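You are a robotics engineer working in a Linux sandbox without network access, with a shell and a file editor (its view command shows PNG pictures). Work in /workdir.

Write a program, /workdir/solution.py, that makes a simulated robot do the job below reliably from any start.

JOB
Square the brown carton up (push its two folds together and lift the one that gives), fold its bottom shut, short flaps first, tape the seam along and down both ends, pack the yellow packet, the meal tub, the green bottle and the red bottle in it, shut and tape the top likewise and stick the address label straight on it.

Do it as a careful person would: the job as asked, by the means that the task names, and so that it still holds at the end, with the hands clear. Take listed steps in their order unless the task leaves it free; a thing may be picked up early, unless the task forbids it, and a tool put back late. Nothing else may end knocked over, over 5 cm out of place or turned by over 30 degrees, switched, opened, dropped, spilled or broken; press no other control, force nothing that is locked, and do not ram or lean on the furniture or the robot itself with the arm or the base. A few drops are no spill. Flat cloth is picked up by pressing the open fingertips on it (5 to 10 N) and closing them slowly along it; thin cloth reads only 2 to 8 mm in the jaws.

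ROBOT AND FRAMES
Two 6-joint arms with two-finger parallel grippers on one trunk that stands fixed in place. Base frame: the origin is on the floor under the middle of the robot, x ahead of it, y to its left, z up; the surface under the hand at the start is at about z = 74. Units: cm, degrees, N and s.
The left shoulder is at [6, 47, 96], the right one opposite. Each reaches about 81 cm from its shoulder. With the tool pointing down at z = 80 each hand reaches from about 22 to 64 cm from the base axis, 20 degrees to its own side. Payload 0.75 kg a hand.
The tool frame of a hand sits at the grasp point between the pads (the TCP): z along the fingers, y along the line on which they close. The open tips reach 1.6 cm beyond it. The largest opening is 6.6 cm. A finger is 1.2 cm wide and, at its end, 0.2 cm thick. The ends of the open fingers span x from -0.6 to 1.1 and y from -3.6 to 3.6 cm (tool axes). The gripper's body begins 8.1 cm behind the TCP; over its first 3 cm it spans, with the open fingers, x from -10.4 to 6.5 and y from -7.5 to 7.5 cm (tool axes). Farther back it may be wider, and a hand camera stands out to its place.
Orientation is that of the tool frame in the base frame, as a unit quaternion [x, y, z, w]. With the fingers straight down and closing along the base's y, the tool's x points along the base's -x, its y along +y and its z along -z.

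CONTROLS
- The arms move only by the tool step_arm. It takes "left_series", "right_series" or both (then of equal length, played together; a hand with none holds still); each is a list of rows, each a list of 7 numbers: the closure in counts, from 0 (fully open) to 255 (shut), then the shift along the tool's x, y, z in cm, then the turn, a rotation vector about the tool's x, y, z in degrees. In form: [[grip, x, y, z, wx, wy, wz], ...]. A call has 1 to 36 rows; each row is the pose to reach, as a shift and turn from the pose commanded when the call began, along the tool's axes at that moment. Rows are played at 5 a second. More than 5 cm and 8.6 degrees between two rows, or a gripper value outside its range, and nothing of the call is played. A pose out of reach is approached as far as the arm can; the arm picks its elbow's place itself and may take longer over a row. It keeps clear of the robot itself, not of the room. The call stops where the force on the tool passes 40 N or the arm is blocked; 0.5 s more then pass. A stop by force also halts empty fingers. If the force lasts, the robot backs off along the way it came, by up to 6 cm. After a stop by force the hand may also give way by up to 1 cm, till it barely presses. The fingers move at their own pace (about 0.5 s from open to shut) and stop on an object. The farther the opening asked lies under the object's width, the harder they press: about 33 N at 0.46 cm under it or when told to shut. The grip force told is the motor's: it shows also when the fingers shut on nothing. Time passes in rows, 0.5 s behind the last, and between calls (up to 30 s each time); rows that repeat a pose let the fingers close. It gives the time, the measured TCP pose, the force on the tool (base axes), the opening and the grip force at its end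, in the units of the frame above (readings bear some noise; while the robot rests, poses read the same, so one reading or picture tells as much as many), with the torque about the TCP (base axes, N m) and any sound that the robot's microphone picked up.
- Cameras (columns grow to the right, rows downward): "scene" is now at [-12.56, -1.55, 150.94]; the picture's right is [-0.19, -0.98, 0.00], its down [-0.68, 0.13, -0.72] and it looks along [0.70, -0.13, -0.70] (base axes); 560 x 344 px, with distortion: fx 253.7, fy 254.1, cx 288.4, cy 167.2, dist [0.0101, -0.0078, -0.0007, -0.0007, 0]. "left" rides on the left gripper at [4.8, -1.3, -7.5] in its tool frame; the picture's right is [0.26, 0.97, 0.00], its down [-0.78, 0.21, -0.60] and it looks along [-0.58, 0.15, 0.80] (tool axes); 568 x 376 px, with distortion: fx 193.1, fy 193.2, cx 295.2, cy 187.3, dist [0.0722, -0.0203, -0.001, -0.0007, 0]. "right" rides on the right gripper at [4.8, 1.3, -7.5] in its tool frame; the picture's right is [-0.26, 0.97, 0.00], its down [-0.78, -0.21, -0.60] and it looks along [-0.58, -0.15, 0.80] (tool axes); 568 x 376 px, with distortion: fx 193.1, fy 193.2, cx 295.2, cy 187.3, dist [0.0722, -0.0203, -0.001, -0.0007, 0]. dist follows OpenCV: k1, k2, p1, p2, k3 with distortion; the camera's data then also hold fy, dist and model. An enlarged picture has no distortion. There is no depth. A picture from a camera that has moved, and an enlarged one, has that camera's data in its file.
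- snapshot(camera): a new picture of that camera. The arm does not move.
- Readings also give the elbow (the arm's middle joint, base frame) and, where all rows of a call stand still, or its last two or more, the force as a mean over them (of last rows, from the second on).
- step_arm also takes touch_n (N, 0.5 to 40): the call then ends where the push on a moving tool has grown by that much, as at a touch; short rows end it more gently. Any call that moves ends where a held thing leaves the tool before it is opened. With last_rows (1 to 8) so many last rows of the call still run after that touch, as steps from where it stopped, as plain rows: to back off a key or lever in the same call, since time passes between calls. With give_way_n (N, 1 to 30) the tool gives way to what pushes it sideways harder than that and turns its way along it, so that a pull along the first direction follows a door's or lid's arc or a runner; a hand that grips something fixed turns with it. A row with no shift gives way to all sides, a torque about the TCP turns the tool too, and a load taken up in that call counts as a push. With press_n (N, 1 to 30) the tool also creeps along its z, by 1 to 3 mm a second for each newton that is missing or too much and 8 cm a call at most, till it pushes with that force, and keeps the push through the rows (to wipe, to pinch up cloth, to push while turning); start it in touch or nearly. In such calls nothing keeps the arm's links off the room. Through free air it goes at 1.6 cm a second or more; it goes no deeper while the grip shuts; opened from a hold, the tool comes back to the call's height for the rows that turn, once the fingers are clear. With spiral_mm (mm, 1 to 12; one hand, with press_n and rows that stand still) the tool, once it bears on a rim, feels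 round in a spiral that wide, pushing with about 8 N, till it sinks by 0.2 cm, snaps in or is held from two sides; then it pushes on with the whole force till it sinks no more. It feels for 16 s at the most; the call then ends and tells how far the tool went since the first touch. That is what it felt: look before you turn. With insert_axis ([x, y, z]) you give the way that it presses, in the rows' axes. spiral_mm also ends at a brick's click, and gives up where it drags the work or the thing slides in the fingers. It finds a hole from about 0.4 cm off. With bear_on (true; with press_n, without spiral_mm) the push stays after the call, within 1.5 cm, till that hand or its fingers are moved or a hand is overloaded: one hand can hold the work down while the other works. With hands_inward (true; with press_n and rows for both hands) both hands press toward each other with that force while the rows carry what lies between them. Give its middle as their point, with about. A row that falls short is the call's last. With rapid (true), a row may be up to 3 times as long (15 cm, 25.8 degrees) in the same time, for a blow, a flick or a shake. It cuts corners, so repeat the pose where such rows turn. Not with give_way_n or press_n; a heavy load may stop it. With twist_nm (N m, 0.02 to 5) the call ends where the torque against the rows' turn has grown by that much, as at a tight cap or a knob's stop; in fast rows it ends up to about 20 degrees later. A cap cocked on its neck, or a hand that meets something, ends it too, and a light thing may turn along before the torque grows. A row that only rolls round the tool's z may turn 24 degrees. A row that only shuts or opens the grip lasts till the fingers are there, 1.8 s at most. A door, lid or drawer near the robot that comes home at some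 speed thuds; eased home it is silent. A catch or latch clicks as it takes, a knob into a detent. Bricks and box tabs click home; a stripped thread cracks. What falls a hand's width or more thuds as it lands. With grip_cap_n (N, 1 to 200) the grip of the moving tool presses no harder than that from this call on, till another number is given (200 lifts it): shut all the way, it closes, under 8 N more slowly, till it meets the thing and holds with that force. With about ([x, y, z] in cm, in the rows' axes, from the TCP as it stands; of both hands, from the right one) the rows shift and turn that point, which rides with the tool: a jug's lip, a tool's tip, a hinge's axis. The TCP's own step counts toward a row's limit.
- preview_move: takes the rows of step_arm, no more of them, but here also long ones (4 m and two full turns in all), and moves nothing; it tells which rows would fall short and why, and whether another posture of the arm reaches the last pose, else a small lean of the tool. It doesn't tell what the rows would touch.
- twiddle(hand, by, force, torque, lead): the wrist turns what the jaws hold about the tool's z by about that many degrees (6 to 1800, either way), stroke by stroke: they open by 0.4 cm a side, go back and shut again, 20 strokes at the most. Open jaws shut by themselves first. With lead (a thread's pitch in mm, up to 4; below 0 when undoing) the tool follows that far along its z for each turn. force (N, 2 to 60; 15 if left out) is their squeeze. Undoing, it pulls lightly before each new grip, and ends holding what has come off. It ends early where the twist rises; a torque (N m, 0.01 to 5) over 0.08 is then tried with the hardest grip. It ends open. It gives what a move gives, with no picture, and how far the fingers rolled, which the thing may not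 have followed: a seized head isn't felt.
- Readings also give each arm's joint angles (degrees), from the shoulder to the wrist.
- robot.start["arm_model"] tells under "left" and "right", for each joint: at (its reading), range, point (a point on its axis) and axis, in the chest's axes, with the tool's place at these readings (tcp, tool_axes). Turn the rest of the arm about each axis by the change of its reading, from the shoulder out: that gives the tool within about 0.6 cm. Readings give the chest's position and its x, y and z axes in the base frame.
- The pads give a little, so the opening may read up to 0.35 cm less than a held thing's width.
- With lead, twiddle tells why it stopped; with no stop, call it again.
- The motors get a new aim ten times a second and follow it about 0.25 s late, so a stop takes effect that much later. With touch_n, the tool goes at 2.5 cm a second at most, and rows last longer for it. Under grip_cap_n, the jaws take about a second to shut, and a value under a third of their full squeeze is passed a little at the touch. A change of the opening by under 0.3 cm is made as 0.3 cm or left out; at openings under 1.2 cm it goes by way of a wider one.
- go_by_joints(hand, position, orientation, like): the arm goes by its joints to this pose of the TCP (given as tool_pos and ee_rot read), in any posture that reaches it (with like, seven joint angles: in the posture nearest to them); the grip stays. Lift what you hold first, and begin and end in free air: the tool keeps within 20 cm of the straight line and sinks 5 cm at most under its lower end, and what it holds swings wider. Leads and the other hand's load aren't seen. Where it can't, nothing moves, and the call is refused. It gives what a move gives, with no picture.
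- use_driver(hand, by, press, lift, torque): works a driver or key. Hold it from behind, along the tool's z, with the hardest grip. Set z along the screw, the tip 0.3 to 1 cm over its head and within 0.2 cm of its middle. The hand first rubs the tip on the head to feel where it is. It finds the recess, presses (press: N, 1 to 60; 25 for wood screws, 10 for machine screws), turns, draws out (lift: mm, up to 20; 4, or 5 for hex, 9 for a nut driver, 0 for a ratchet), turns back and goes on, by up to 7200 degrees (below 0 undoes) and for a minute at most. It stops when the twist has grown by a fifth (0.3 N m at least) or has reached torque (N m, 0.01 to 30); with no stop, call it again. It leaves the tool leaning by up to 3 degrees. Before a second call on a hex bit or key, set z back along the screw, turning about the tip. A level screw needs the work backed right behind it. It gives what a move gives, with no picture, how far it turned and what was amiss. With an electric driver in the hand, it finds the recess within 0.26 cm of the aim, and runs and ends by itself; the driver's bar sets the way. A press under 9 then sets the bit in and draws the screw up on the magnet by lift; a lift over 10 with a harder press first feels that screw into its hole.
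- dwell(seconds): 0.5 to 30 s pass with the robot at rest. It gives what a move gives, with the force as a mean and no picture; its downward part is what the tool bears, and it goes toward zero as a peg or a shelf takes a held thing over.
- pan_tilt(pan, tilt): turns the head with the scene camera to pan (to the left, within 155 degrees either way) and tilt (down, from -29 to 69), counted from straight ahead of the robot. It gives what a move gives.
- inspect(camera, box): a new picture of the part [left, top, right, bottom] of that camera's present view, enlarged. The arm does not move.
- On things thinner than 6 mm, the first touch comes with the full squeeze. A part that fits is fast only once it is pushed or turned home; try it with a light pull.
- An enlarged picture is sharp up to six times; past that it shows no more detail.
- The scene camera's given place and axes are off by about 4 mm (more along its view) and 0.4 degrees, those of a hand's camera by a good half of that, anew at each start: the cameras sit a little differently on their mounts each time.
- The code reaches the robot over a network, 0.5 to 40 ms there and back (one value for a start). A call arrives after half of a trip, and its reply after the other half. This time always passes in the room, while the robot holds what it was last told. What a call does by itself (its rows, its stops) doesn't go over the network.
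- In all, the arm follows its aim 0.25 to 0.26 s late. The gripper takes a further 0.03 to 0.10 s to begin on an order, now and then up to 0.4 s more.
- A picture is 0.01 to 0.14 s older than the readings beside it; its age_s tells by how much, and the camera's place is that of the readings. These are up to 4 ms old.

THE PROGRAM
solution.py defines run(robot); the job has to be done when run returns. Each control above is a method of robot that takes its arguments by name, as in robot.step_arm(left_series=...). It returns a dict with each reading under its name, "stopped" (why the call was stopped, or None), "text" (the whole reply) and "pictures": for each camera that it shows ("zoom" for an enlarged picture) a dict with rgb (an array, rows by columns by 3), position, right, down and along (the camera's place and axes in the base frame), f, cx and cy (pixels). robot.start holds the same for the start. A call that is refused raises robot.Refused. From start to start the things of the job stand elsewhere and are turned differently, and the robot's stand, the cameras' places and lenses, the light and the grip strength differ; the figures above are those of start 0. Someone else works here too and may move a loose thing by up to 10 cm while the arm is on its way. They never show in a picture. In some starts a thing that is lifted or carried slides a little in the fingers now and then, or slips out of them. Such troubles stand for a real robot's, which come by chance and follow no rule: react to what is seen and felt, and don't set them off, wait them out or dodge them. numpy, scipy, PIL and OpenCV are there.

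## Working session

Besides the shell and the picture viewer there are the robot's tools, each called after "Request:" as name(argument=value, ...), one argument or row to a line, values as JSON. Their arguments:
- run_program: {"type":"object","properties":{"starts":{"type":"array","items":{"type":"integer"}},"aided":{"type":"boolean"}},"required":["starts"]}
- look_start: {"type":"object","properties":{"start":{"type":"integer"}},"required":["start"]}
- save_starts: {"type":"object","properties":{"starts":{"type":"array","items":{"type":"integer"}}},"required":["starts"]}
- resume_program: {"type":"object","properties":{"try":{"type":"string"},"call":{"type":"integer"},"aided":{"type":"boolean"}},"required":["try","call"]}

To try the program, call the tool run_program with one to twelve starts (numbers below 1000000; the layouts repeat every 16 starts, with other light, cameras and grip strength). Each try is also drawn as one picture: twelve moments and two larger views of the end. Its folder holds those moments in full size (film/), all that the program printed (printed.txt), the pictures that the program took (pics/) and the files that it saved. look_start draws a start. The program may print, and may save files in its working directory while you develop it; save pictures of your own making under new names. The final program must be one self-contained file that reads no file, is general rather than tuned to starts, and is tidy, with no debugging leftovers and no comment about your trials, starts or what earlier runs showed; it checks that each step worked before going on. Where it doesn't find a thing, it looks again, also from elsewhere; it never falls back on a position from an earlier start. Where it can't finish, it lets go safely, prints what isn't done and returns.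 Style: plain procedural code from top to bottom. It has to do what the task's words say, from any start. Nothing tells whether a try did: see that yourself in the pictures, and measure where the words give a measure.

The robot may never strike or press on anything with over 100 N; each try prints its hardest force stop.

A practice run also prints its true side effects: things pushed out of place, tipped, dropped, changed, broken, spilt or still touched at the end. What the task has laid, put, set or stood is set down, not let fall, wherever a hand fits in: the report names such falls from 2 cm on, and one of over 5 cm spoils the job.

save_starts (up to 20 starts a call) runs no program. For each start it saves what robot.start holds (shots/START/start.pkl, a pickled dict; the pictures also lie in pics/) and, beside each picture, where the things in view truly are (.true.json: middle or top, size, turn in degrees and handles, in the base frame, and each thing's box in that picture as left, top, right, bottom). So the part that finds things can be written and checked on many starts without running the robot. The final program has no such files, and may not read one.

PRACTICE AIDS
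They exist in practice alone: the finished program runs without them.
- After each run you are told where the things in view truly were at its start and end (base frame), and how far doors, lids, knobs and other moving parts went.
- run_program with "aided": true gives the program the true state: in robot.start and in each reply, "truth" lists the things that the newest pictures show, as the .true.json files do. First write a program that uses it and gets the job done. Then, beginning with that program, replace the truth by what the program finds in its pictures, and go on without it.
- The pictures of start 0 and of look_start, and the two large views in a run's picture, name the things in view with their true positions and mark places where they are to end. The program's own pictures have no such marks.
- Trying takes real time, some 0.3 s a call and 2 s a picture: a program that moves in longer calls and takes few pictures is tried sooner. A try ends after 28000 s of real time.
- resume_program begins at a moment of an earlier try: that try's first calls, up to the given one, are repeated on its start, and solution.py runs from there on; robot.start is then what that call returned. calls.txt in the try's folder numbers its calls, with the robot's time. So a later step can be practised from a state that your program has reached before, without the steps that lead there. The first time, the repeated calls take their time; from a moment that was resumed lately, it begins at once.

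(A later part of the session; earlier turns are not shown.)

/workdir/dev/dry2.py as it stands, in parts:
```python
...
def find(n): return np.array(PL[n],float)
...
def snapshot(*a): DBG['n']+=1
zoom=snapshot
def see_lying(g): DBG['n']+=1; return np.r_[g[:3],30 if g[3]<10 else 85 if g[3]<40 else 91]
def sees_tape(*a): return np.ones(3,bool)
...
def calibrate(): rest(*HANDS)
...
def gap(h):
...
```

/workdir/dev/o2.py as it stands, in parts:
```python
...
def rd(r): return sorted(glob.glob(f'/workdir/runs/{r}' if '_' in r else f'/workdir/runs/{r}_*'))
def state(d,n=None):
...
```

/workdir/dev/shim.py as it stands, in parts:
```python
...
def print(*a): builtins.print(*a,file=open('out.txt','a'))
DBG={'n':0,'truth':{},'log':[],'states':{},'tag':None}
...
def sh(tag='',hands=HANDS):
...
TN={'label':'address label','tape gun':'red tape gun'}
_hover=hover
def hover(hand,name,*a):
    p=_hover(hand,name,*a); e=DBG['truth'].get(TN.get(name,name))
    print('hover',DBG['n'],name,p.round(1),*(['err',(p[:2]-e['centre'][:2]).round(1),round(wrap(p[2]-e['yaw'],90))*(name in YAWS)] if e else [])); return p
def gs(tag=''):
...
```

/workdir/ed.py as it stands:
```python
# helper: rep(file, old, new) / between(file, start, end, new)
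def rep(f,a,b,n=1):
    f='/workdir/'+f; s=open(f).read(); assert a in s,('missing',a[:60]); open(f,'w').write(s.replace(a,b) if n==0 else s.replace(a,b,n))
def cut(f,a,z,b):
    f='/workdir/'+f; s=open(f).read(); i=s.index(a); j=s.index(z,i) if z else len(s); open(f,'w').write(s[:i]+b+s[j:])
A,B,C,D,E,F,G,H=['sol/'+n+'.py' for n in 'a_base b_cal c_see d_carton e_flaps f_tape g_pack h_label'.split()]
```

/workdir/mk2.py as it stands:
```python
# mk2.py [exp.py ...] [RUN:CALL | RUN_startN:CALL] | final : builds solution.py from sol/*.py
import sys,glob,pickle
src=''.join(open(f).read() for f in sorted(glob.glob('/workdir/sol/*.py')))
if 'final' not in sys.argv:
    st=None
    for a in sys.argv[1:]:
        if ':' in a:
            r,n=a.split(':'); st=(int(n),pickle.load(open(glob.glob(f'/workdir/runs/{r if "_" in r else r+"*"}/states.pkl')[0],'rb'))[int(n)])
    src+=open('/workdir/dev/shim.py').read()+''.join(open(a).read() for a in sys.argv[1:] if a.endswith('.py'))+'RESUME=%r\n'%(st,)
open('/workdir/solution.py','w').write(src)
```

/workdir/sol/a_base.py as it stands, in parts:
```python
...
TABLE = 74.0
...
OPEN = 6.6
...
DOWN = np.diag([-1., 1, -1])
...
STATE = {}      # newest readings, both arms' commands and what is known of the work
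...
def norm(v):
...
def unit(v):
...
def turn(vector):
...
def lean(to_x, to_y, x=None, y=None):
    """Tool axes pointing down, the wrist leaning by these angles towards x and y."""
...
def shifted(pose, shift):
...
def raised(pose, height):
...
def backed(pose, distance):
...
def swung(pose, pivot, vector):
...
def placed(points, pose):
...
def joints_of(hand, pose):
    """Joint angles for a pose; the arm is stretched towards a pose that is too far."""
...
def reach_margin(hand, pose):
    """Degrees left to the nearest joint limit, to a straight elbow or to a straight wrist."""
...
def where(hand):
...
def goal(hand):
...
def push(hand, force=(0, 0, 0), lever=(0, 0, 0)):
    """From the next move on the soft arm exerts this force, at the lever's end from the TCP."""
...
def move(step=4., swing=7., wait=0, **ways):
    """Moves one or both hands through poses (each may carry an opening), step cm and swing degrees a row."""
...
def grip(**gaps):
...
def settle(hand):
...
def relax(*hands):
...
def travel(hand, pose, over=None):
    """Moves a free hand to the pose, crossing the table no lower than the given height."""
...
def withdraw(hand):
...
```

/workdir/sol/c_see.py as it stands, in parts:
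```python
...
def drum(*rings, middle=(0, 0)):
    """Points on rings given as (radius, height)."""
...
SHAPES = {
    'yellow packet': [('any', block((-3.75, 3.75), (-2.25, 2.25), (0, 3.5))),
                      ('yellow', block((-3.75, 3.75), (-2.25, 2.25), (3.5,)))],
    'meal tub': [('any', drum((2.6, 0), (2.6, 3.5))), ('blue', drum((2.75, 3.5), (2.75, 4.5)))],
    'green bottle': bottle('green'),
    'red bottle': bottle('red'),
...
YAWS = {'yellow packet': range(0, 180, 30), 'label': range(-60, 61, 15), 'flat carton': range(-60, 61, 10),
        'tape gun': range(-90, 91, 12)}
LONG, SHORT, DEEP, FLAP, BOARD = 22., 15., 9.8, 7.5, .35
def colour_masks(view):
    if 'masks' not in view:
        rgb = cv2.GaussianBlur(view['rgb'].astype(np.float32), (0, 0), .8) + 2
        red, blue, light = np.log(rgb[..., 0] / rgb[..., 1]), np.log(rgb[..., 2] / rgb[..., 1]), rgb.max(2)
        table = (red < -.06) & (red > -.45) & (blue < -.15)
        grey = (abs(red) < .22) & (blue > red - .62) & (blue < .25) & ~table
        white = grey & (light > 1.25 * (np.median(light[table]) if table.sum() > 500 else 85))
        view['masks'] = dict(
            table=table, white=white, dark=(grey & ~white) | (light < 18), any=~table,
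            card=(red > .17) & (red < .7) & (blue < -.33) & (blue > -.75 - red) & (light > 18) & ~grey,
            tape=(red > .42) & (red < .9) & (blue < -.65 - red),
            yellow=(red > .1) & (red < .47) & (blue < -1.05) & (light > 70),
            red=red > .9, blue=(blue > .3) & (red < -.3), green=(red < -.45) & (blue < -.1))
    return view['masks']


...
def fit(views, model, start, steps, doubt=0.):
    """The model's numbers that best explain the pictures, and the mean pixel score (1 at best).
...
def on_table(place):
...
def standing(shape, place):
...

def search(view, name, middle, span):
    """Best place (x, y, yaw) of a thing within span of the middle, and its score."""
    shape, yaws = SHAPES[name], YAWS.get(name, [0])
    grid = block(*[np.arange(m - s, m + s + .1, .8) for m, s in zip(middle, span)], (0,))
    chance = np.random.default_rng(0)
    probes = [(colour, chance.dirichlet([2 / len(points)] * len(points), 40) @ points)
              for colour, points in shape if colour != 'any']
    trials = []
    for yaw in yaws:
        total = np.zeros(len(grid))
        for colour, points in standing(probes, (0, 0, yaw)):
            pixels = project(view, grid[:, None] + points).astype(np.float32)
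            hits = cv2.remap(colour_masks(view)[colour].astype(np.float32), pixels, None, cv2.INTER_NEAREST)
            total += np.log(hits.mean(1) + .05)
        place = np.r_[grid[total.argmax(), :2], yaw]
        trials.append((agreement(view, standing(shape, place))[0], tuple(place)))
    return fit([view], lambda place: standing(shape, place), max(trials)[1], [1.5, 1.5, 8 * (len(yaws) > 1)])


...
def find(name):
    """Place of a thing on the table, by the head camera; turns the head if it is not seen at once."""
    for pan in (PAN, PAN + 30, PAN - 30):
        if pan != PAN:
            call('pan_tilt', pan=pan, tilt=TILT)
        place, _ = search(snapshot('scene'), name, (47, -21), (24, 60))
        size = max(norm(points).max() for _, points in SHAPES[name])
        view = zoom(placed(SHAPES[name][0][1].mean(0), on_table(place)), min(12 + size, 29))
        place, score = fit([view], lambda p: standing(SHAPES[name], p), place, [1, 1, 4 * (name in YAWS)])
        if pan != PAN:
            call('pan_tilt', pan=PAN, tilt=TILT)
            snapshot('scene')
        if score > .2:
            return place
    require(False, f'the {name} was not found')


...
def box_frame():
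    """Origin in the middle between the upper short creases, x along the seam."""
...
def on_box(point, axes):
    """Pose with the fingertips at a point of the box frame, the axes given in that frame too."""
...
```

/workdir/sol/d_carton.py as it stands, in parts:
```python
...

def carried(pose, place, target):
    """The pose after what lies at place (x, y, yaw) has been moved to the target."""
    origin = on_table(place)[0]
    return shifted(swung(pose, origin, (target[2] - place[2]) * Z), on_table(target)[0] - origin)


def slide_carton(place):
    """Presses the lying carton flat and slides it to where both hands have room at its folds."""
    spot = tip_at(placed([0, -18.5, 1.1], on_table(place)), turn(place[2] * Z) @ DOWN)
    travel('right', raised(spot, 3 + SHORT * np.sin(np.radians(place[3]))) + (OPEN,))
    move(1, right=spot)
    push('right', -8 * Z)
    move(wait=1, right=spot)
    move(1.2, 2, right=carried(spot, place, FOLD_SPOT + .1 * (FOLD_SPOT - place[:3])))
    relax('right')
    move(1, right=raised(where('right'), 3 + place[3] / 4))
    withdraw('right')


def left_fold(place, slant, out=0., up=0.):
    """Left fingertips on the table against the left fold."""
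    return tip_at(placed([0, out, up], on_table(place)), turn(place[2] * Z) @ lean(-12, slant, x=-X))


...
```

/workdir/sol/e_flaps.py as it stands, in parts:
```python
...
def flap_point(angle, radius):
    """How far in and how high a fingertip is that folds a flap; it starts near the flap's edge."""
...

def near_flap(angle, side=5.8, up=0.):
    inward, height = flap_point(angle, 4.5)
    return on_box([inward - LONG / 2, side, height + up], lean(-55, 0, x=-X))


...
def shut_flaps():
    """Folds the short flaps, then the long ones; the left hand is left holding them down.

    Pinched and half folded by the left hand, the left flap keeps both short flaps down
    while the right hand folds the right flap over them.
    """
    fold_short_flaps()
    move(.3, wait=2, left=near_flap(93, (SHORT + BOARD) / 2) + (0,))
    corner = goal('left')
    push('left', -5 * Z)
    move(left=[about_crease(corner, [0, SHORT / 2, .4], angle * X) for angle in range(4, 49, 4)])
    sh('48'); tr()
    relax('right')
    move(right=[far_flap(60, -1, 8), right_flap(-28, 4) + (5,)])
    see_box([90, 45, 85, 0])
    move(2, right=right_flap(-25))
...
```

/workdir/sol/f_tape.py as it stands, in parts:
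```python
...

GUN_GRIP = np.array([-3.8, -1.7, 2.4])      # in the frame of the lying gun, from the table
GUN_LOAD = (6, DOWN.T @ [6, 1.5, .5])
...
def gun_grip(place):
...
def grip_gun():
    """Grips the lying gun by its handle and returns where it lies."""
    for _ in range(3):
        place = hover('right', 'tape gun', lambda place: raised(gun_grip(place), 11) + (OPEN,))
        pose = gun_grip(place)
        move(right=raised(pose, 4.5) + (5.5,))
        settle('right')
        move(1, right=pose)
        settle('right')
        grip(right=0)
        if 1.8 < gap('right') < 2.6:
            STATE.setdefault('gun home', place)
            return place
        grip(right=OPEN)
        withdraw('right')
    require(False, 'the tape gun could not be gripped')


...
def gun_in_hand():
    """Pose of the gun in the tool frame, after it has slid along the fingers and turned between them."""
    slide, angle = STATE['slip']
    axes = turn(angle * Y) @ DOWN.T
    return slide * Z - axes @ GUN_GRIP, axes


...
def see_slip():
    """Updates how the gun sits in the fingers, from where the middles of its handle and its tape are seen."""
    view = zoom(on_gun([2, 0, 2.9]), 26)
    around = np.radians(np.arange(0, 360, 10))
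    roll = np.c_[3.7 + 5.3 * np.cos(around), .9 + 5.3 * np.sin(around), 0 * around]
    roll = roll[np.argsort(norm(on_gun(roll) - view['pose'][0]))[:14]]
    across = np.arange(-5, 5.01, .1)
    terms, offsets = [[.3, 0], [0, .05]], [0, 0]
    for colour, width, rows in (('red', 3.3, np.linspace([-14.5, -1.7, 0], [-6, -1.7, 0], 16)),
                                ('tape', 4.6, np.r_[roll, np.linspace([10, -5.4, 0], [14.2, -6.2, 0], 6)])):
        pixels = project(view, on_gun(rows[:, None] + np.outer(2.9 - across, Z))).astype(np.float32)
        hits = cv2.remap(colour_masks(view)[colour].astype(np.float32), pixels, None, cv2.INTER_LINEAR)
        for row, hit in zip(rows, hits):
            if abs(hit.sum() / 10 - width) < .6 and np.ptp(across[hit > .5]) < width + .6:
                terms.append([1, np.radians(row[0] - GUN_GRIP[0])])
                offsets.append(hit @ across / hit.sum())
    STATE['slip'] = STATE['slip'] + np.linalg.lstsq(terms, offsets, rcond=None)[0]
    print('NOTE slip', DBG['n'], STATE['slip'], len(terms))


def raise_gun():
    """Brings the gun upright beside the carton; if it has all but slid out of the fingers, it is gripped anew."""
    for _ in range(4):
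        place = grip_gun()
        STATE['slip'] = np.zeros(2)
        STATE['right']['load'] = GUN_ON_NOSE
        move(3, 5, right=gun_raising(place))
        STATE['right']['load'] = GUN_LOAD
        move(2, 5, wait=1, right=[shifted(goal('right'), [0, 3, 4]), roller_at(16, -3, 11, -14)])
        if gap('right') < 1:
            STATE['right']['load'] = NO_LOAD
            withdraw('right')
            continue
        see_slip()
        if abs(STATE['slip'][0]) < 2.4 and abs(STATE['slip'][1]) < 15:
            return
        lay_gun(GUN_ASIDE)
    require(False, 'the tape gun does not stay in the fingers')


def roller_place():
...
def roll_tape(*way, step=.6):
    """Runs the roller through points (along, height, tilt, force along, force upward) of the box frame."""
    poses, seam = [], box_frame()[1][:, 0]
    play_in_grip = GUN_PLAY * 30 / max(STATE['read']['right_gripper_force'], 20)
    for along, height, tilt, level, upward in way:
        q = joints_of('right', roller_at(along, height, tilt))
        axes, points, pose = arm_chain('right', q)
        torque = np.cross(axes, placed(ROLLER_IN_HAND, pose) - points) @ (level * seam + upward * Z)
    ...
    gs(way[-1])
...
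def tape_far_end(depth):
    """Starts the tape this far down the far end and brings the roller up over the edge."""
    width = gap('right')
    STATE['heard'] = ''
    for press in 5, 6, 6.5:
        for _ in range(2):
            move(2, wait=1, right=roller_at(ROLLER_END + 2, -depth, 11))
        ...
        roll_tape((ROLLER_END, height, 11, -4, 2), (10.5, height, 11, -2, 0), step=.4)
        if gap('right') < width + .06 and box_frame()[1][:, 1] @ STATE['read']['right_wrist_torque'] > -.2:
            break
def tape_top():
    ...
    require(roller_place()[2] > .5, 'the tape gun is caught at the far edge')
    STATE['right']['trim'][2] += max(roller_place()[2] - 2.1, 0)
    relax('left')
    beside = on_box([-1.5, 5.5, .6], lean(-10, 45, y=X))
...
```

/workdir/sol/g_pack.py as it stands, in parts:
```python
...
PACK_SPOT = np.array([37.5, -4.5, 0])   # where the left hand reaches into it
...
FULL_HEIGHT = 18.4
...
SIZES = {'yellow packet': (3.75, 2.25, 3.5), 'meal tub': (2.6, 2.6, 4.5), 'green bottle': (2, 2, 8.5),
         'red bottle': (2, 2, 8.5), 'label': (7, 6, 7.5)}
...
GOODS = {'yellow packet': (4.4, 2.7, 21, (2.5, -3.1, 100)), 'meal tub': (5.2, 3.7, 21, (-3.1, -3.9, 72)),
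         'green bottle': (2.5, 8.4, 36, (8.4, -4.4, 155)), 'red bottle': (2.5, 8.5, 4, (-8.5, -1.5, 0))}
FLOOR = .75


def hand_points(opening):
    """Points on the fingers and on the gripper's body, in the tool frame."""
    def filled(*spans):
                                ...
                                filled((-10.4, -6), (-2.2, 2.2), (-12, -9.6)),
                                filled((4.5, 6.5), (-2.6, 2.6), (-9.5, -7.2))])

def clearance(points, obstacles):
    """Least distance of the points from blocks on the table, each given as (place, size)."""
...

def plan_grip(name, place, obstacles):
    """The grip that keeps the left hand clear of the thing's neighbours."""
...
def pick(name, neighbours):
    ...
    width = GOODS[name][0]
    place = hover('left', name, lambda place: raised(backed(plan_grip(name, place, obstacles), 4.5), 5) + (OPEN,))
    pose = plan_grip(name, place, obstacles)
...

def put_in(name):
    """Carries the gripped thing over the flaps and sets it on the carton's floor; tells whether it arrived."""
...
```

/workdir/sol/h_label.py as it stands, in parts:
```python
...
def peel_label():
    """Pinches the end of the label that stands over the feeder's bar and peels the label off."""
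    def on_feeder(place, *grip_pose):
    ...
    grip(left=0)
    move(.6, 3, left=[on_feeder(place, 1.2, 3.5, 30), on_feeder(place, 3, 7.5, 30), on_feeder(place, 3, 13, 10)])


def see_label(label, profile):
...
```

```bash
cd /workdir && python3 - <<'P'
exec(open('ed.py').read())
rep(C,"yellow=(red > .1) & (red < .47) & (blue < -1.05) & (light > 70),","yellow=(red > -.02) & (red < .47) & (blue < -.85 - red / 2) & (light > 70),")
cut(C,"def hover(","def see_lying",'''def carried(pose, place, target):
    """The pose after what lies at place (x, y, yaw) has been moved to the target."""
    origin = on_table(place)[0]
    return shifted(swung(pose, origin, (target[2] - place[2]) * Z), on_table(target)[0] - origin) + pose[2:]


def approach(hand, name, place, far, near):
    """Brings the hand through two poses over a thing and returns its place as the hand's camera sees it.

    If the thing has been moved meanwhile, the hand is withdrawn and None is returned.
    """
    travel(hand, far)
    seen, score = refit(snapshot(hand), name, place)
    print('NOTE approach', DBG['n'], name, (seen - place).round(1), round(score, 2))
    if score > .2 and (abs(seen - place) < [2.5, 2.5, 15]).all():
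        move(2, wait=1, **{hand: carried(near, place, seen)})
        if agreement(snapshot(hand), standing(SHAPES[name], seen))[0] > 0:
            return seen
    withdraw(hand)
    return None


''')
cut(D,"def carried(","def slide_carton","")
rep(C,"def search(view",'''def refit(view, name, place):
    return fit([view], lambda numbers: standing(SHAPES[name], numbers), place, [1.2, 1.2, 6 * (name in YAWS)])


def search(view''')
rep(C,"return fit([view], lambda place: standing(shape, place), max(trials)[1], [1.5, 1.5, 8 * (len(yaws) > 1)])","return refit(view, name, max(trials)[1])")
rep(C,"fit([view], lambda p: standing(SHAPES[name], p), place, [1, 1, 4 * (name in YAWS)])","refit(view, name, place)")
# gun
cut(F,"    for _ in range(3):\n        place = hover","        grip(right=0)",'''    for _ in range(5):
        place = find('tape gun')
        pose = gun_grip(place)
        place = approach('right', 'tape gun', place, raised(pose, 11) + (OPEN,), raised(pose, 5) + (5.5,))
        if place is None:
            continue
        settle('right')
        move(1, right=gun_grip(place))
        settle('right')
''')
rep(F,"GUN_GRIP = np.array([-3.8, -1.7, 2.4])      #","GUN_GRIP = np.array([-3.8, -1.7, 2])        #")
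rep(F,'''after it has slid along the fingers and turned between them."""
    slide, angle = STATE['slip']
    axes = turn(angle * Y) @ DOWN.T
    return slide * Z - axes @ GUN_GRIP, axes''','''after it has slid along the fingers, turned and sunk between them."""
    slide, angle, sunk = STATE['slip']
    axes = turn(angle * Y) @ DOWN.T
    return slide * Z - axes @ (GUN_GRIP - sunk * X), axes''')
rep(F,"STATE['slip'] = STATE['slip'] + np.linalg","STATE['slip'][:2] += np.linalg")
rep(F,"STATE['slip'] = np.zeros(2)","STATE['slip'] = np.zeros(3)")
rep(F,"GUN_PLAY * 30 / max(STATE['read']['right_gripper_force'], 20)","GUN_PLAY * (30 / max(STATE['read']['right_gripper_force'], 19)) ** 1.5")
rep(F,"    width = gap('right')\n","")
rep(F,"if gap('right') < width + .06 and box_frame()[1][:, 1] @ STATE['read']['right_wrist_torque'] > -.2:","if box_frame()[1][:, 1] @ STATE['read']['right_wrist_torque'] > 0:")
rep(F,"    STATE['right']['trim'][2] += max(roller_place()[2] - 2.1, 0)\n","    STATE['slip'][2] = max(roller_place()[2] - 2.1, 0)\n")
# flaps
rep(E,'''def near_flap(angle, side=5.8, up=0.):
    inward, height = flap_point(angle, 4.5)
    return on_box([inward - LONG / 2, side, height + up], lean(-55, 0, x=-X))''','''def near_flap(angle, side=5.8, up=0., slant=55):
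    inward, height = flap_point(angle, 4.5)
    return on_box([inward - LONG / 2, side, height + up], lean(-slant, 0, x=-X))''')
rep(E,"near_flap(93, (SHORT + BOARD) / 2) + (0,)","near_flap(91, (SHORT + BOARD) / 2, slant=47) + (0,)")
# label
cut(H,"    place = hover('left'","    for _ in range(2):",'''    place = find('label')
    place = approach('left', 'label', place, on_feeder(place, -3, 6, 40) + (OPEN,), on_feeder(place, -5, 3, 25))
    if place is None:
        return False
    move(2, wait=2, left=on_feeder(place, -4, 0, 18) + (3,))
''')
rep(H,"on_feeder(place, 3, 13, 10)])\n","on_feeder(place, 3, 13, 10)])\n    return True\n")
rep(H,"    for _ in range(3):\n        peel_label()\n","    off = None\n    for _ in range(4):\n        if not peel_label():\n            continue\n")
rep(H,"Pinches the end of the label that stands over the feeder's bar and peels the label off.","Peels the label off by the end that stands over the feeder's bar; tells whether it got there.")
# packing
cut(G,"def plan_grip(","def put_in",'''def roomiest(point, yaws, slants, opening, obstacles, shift=0):
    """The room that the left hand has at the point and after the shift, and its pose with the most room."""
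    points, now = hand_points(opening), joints_of('left', goal('left'))
    options = []
    for yaw, slant in itertools.product(yaws, slants):
        pose = point, turn(yaw * Z) @ lean(slant, 0, x=X)
        room = min(clearance(np.r_[placed(points, pose), placed(points, pose) + shift], obstacles), 2)
        room += min(reach_margin('left', pose), 0) / 5
        cost = abs(slant - slants[0]) / 12 + abs(joints_of('left', pose) - now).max() / 200
        options.append((room - cost, room, pose))
    return max(options, key=lambda option: option[0])[1:]


def plan_grip(name, place, obstacles):
    width, height, slant, _ = GOODS[name]
    yaws = place[2] + np.array([0, 180]) if name in YAWS else range(0, 360, 10)
    slants = slant + np.array([0, -6, 6, -12, 12] if height < 5 else [0])
    return roomiest(placed(height * Z, on_table(place)), yaws, slants, min(width + 2, OPEN), obstacles)


def drag_clear(name, place, obstacles):
    """Slides a low thing away from its neighbours, with the fingertips on its top."""
    def merit(shift):
        track = np.vstack([placed(SHAPES[name][0][1], on_table(place + shift * t)) for t in (.3, .6, 1)])
        if clearance(track, obstacles) < .2 or (abs((place + shift)[:2] - GOODS_AREA[0]) > GOODS_AREA[1]).any():
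            return -np.inf
        return min(plan_grip(name, place + shift, obstacles)[0], 1.5) - norm(shift) / 10

    shift = max(drum((3, 0), (6, 0))[::2], key=merit)
    top = placed((SIZES[name][2] + 1.6) * Z, on_table(place)) - unit(shift)
    _, pose = roomiest(top, range(0, 360, 20), (0, 12, 24), 1.5, obstacles, shift)
    print('NOTE drag', shift, _)
    travel('left', raised(pose, 5) + (1.5,))
    settle('left')
    move(1, left=pose)
    push('left', -5 * Z)
    move(.6, wait=1, left=[pose, pose, shifted(pose, shift + unit(shift))])
    relax('left')
    move(1, left=raised(where('left'), 4))
    withdraw('left')


def pick(name, neighbours, may_drag):
    """Grips the thing with the left hand and tells whether it is held."""
    view = snapshot('scene')
    obstacles = [(search(view, other, GOODS_AREA[0], GOODS_AREA[1] + 8)[0], SIZES[other]) for other in neighbours]
    obstacles.append((STATE['box'], (LONG / 2 + BOARD, SHORT / 2 + BOARD, FULL_HEIGHT)))
    width, height = GOODS[name][:2]
    place = find(name)
    room, pose = plan_grip(name, place, obstacles)
    print('NOTE', name, 'room', round(room, 1), joints_of('left', pose).round())
    if room < .2 and height < 5 and may_drag:
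        drag_clear(name, place, obstacles)
        return False
    far, near = raised(backed(pose, 4.5), 5) + (OPEN,), raised(pose, 3.5) + (min(width + 2, OPEN),)
    if approach('left', name, place, far, near) is None:
        return False
    for _ in range(2):
        settle('left')
    move(.8, wait=1, left=raised(goal('left'), -3.5))
    sh('pick',['left'])
    if where('left')[0][2] < TABLE + height + .9:
        settle('left')
        grip(left=0)
    return abs(gap('left') - width) < .6


''')
rep(G,"FLOOR = .75\n","GOODS_AREA = np.array([[46, 20], [18, 13]])     # its middle and half size\nFLOOR = .75\n")
cut(G,"        for _ in range(4):\n            if pick","        else:",'''        for attempt in range(7):
            if pick(name, waiting + ['label'], attempt < 4) and put_in(name):
                break
            grip(left=OPEN)
            withdraw('left')
''')
cut('dev/shim.py',"_hover=hover","def gs(",'''_agreement=agreement
def agreement(v,p):
    r=_agreement(v,p)
    if __import__('sys')._getframe(1).f_code.co_name=='approach': print('   near',round(r[0]/max(r[1],1),2),r[1])
    return r
''')
P
grep -n "rip\|finger_gap" dev/dry2.py | cut -c1-200; python3 - <<'P'
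import json
L=json.load(open('/workdir/dev/layouts.json')); print(str(L)[:600])
P
```

```text
36:            r=dict(STATE['read'],stopped=None,text='',truth=None,heard='rip'); P={}
{'0': {'yellow packet': [48.5, 30.7, -106.0], 'meal tub': [40.2, 18.0, 96.0], 'green bottle': [47.9, 21.9, -126.0], 'red bottle': [52.5, 12.1, -118.0], 'address label': [62.0, 21.0, -93.0]}, '1': {'yellow packet': [52.6, 28.3, -81.0], 'meal tub': [41.1, 14.1, 123.0], 'green bottle': [49.2, 15.5, 88.0], 'red bottle': [35.2, 24.2, 130.0], 'address label': [62.9, 14.4, -88.0]}, '2': {'yellow packet': [46.3, 28.6, 92.0], 'meal tub': [31.9, 29.1, 69.0], 'green bottle': [36.5, 14.7, 112.0], 'red bottle': [27.8, 19.0, -103.0], 'address label': [58.8, 17.8, -101.0]}, '3': {'yellow packet': [53.3, 27.4
```

```bash
cd /workdir && python3 - <<'P'
exec(open('ed.py').read())
rep(G,"filled((4.5, 6.5), (-2.6, 2.6), (-9.5, -7.2))])","filled((4.5, 6.5), (-2.6, 2.6), (-9.5, -7.2)), drum((3.5, -12), (3.5, -17))])")
P
cat > dev/an8.py <<'P'
exec(open('/workdir/dev/o2.py').read())
import json
L=json.load(open('/workdir/dev/layouts.json')); state(rd('080_start22')[0],252)
for k,l in L.items():
    l['label']=np.array(l['address label'])+[0,0,90]; o=[]; w=list(GOODS)
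    while w:
        n=w.pop(0); ob=[(l[x],SIZES[x]) for x in w+['label']]+[(PACK_SPOT,(11.35,7.85,18.4))]
        r,p=plan_grip(n,np.array(l[n]),ob); o.append(round(float(r),1))
    print(k,o,end='; ')
P
python3 dev/an8.py; sed -n 1,60p dev/dry2.py
```

```text
0 [2.0, 2.0, 2.0, 2.0]; 1 [2.0, 1.8, 2.0, 2.0]; 2 [2.0, 2.0, 2.0, 2.0]; 3 [1.4, 1.6, 2.0, 2.0]; 4 [2.0, 2.0, 1.9, 2.0]; 5 [1.5, 1.0, 2.0, 2.0]; 6 [1.4, 2.0, 2.0, 2.0]; 7 [2.0, 1.9, 2.0, 2.0]; 8 [0.9, 1.7, 2.0, 2.0]; 9 [1.2, 0.6, 2.0, 2.0]; 10 [2.0, 2.0, 1.9, 2.0]; 11 [2.0, 2.0, 2.0, 2.0]; 12 [2.0, 0.9, 1.9, 2.0]; 13 [1.4, 1.3, 2.0, 2.0]; 14 [-0.9, 2.0, 2.0, 2.0]; 15 [1.6, 0.8, 2.0, 2.0]; # kinematic dry run of solution.py (new stack)
import os,builtins,sys; src=open('/workdir/solution.py').read(); os.makedirs('/tmp/dry',exist_ok=True); os.chdir('/tmp/dry')
exec(src)
def print(*a):
    if a and (str(a[0]) in('REACH','MARK') or 'Error' in str(a[0]) or 'clear' in map(str,a[1:2])): builtins.print(*a)
def tr(*a): pass
sh=gs=tr
PL={'tape gun':[48.8,-66,-10],'flat carton':[44,-7,0],'label':[58,18,0],'yellow packet':[48,30,70],'meal tub':[40,18,0],'green bottle':[48,22,0],'red bottle':[52,12,0]}
def find(n): return np.array(PL[n],float)
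def search(v,n,*a): return find(n),1
def snapshot(*a): DBG['n']+=1
zoom=snapshot
def see_lying(g): DBG['n']+=1; return np.r_[g[:3],30 if g[3]<10 else 85 if g[3]<40 else 91]
def sees_tape(*a): return np.ones(3,bool)
def see_slip(): STATE['slip']=np.array([1,float(os.environ.get('A',3))])
def calibrate(): rest(*HANDS)
lb=tr
def see_label(*a): return np.zeros(3)
def see_box(*a,**k): DBG['n']+=1
def gap(h):
    st=sys._getframe(1); names=[f.name for f in traceback.extract_stack()]
    return st.f_locals['width'] if 'width' in st.f_locals else .3 if STATE[h]['gap']<.1 and not any('gun' in n or 'tape' in n for n in names) else 2.2
if sys.argv[1:]:
    import json; L=json.load(open('/workdir/dev/layouts.json'))[sys.argv[1]]; PL.update(L); PL['label']=np.add(L['address label'],[0,0,90])
def bx(x,y,z): return np.stack(np.meshgrid(*[np.linspace(*r,int(abs(r[1]-r[0])/1.)+2) for r in(x,y,z)]),-1).reshape(-1,3)
def cloud(g):
    P=[bx((-3,3),(-6,6),(-10,-8.1)),bx((-10.4,-6),(-2.2,2.2),(-13,-10)),bx((-6,3),(-2.5,2.5),(-16,-12)),bx((-2.5,2.5),(-3,3),(-22,-10)),bx((4.5,6.5),(-2,2),(-9.5,-7.5))]
    for t in np.linspace(0,1,10):
        for s in(1,-1): P.append(bx((-.4-2.6*t,.9+2.1*t),(s*g/2,s*(g/2+.3+3.5*t)),(1.6-9*t,1.6-9*t)))
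    return np.vstack(P)
class Fake:
    Refused=KeyboardInterrupt
    start=pickle.load(open('/workdir/shots/0/start.pkl','rb'))
    def __getattr__(s,name):
        def f(**kw):
            r=dict(STATE['read'],stopped=None,text='',truth=None,heard='rip'); P={}
            if name!='step_arm': return r
            for h in HANDS:
                p,R=pose_of(h,STATE[h]['sent'])
                P[h]=[(p+R@w[1:4],R@turn(w[4:]),w[0]) for w in kw[h+'_series']]
                r[h+'_tool_pos']=P[h][-1][0]; r[h+'_ee_rot']=Rotation.from_matrix(P[h][-1][1]).as_quat()
            d=zm=99
            for i in range(len(P[h])-1,-1,-3):
                Q=[placed(cloud(6.6*(1-P[h][i][2]/255)),corrected(h,joints_of(h,P[h][i]),STATE[h]['error'])) for h in HANDS]
                d=min(d,cKDTree(Q[0]).query(Q[1],distance_upper_bound=5)[0].min()); zm=min(zm,np.vstack(Q)[:,2].min()-74)
            if d<2.5 or zm<-.3: builtins.print('CLEAR',DBG['n']+1,[f'{f.name}:{f.lineno}' for f in traceback.extract_stack() if f.name not in('play','move','run','main','<module>','call','f')],'hands',round(d,1),'table',round(zm,1))
            return r
        return f
run(Fake())
```

```bash
cd /workdir && python3 - <<'P'
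exec(open('ed.py').read())
rep('dev/dry2.py',"def snapshot(*a)","def refit(v,n,p): return find(n),1\ndef agreement(*a): return 1,1\ndef snapshot(*a)")
rep('dev/dry2.py',"heard='rip')","heard='rip',right_wrist_torque=[0,1,0],right_gripper_force=30)")
rep('dev/dry2.py',"def calibrate()","def roller_place(): return np.array([0,0,2.])\ndef calibrate()")
rep('dev/dry2.py',"or 'Error' in str(a[0])","or 'Error' in str(a[0]) or 'Stop' in str(a[0]) or 'drag' in str(a[0])")
P
python3 mk2.py && python3 dev/dry2.py 14 2>&1 | grep -v MARK | cut -c1-160 | tail -32
```

```text
CLEAR 25 ['erect_carton:853', 'square_up:804', 'overbend_walls:777', 'send_rows:221'] hands 99 table -0.4
CLEAR 26 ['erect_carton:853', 'square_up:804', 'overbend_walls:779', 'roll:769', 'send_rows:221'] hands 99 table -0.6
CLEAR 27 ['erect_carton:853', 'square_up:804', 'overbend_walls:780', 'roll:769', 'send_rows:221'] hands 99 table -0.6
CLEAR 40 ['erect_carton:853', 'square_up:804', 'overbend_walls:777', 'send_rows:221'] hands 99 table -0.4
CLEAR 41 ['erect_carton:853', 'square_up:804', 'overbend_walls:779', 'roll:769', 'send_rows:221'] hands 99 table -0.6
CLEAR 42 ['erect_carton:853', 'square_up:804', 'overbend_walls:780', 'roll:769', 'send_rows:221'] hands 99 table -0.6
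Error ['seal:1226', 'tape_far_end:1147', 'roller_at:1057', 'gun_in_hand:1046'] ValueError: not enough values to unpack (expected 3, got 2)
```

```bash
cd /workdir && sed -i "s/np.array(\[1,float(os.environ.get('A',3))\])/np.array([1,float(os.environ.get('A',3)),0])/" dev/dry2.py && python3 dev/dry2.py 14 2>&1 | grep -v "MARK\|overbend" | cut -c1-160 | tail -32
```

```text
CLEAR 141 ['seal:1227', 'tape_top:1169', 'send_rows:221'] hands 2.5 table 20.4
NOTE drag [-6.  0.  0.] 0.42222222222221717
NOTE drag [-6.  0.  0.] 0.42222222222221717
NOTE drag [-6.  0.  0.] 0.42222222222221717
NOTE drag [-6.  0.  0.] 0.42222222222221717
CLEAR 418 ['seal:1227', 'tape_top:1169', 'send_rows:221'] hands 1.9 table 13.2
```

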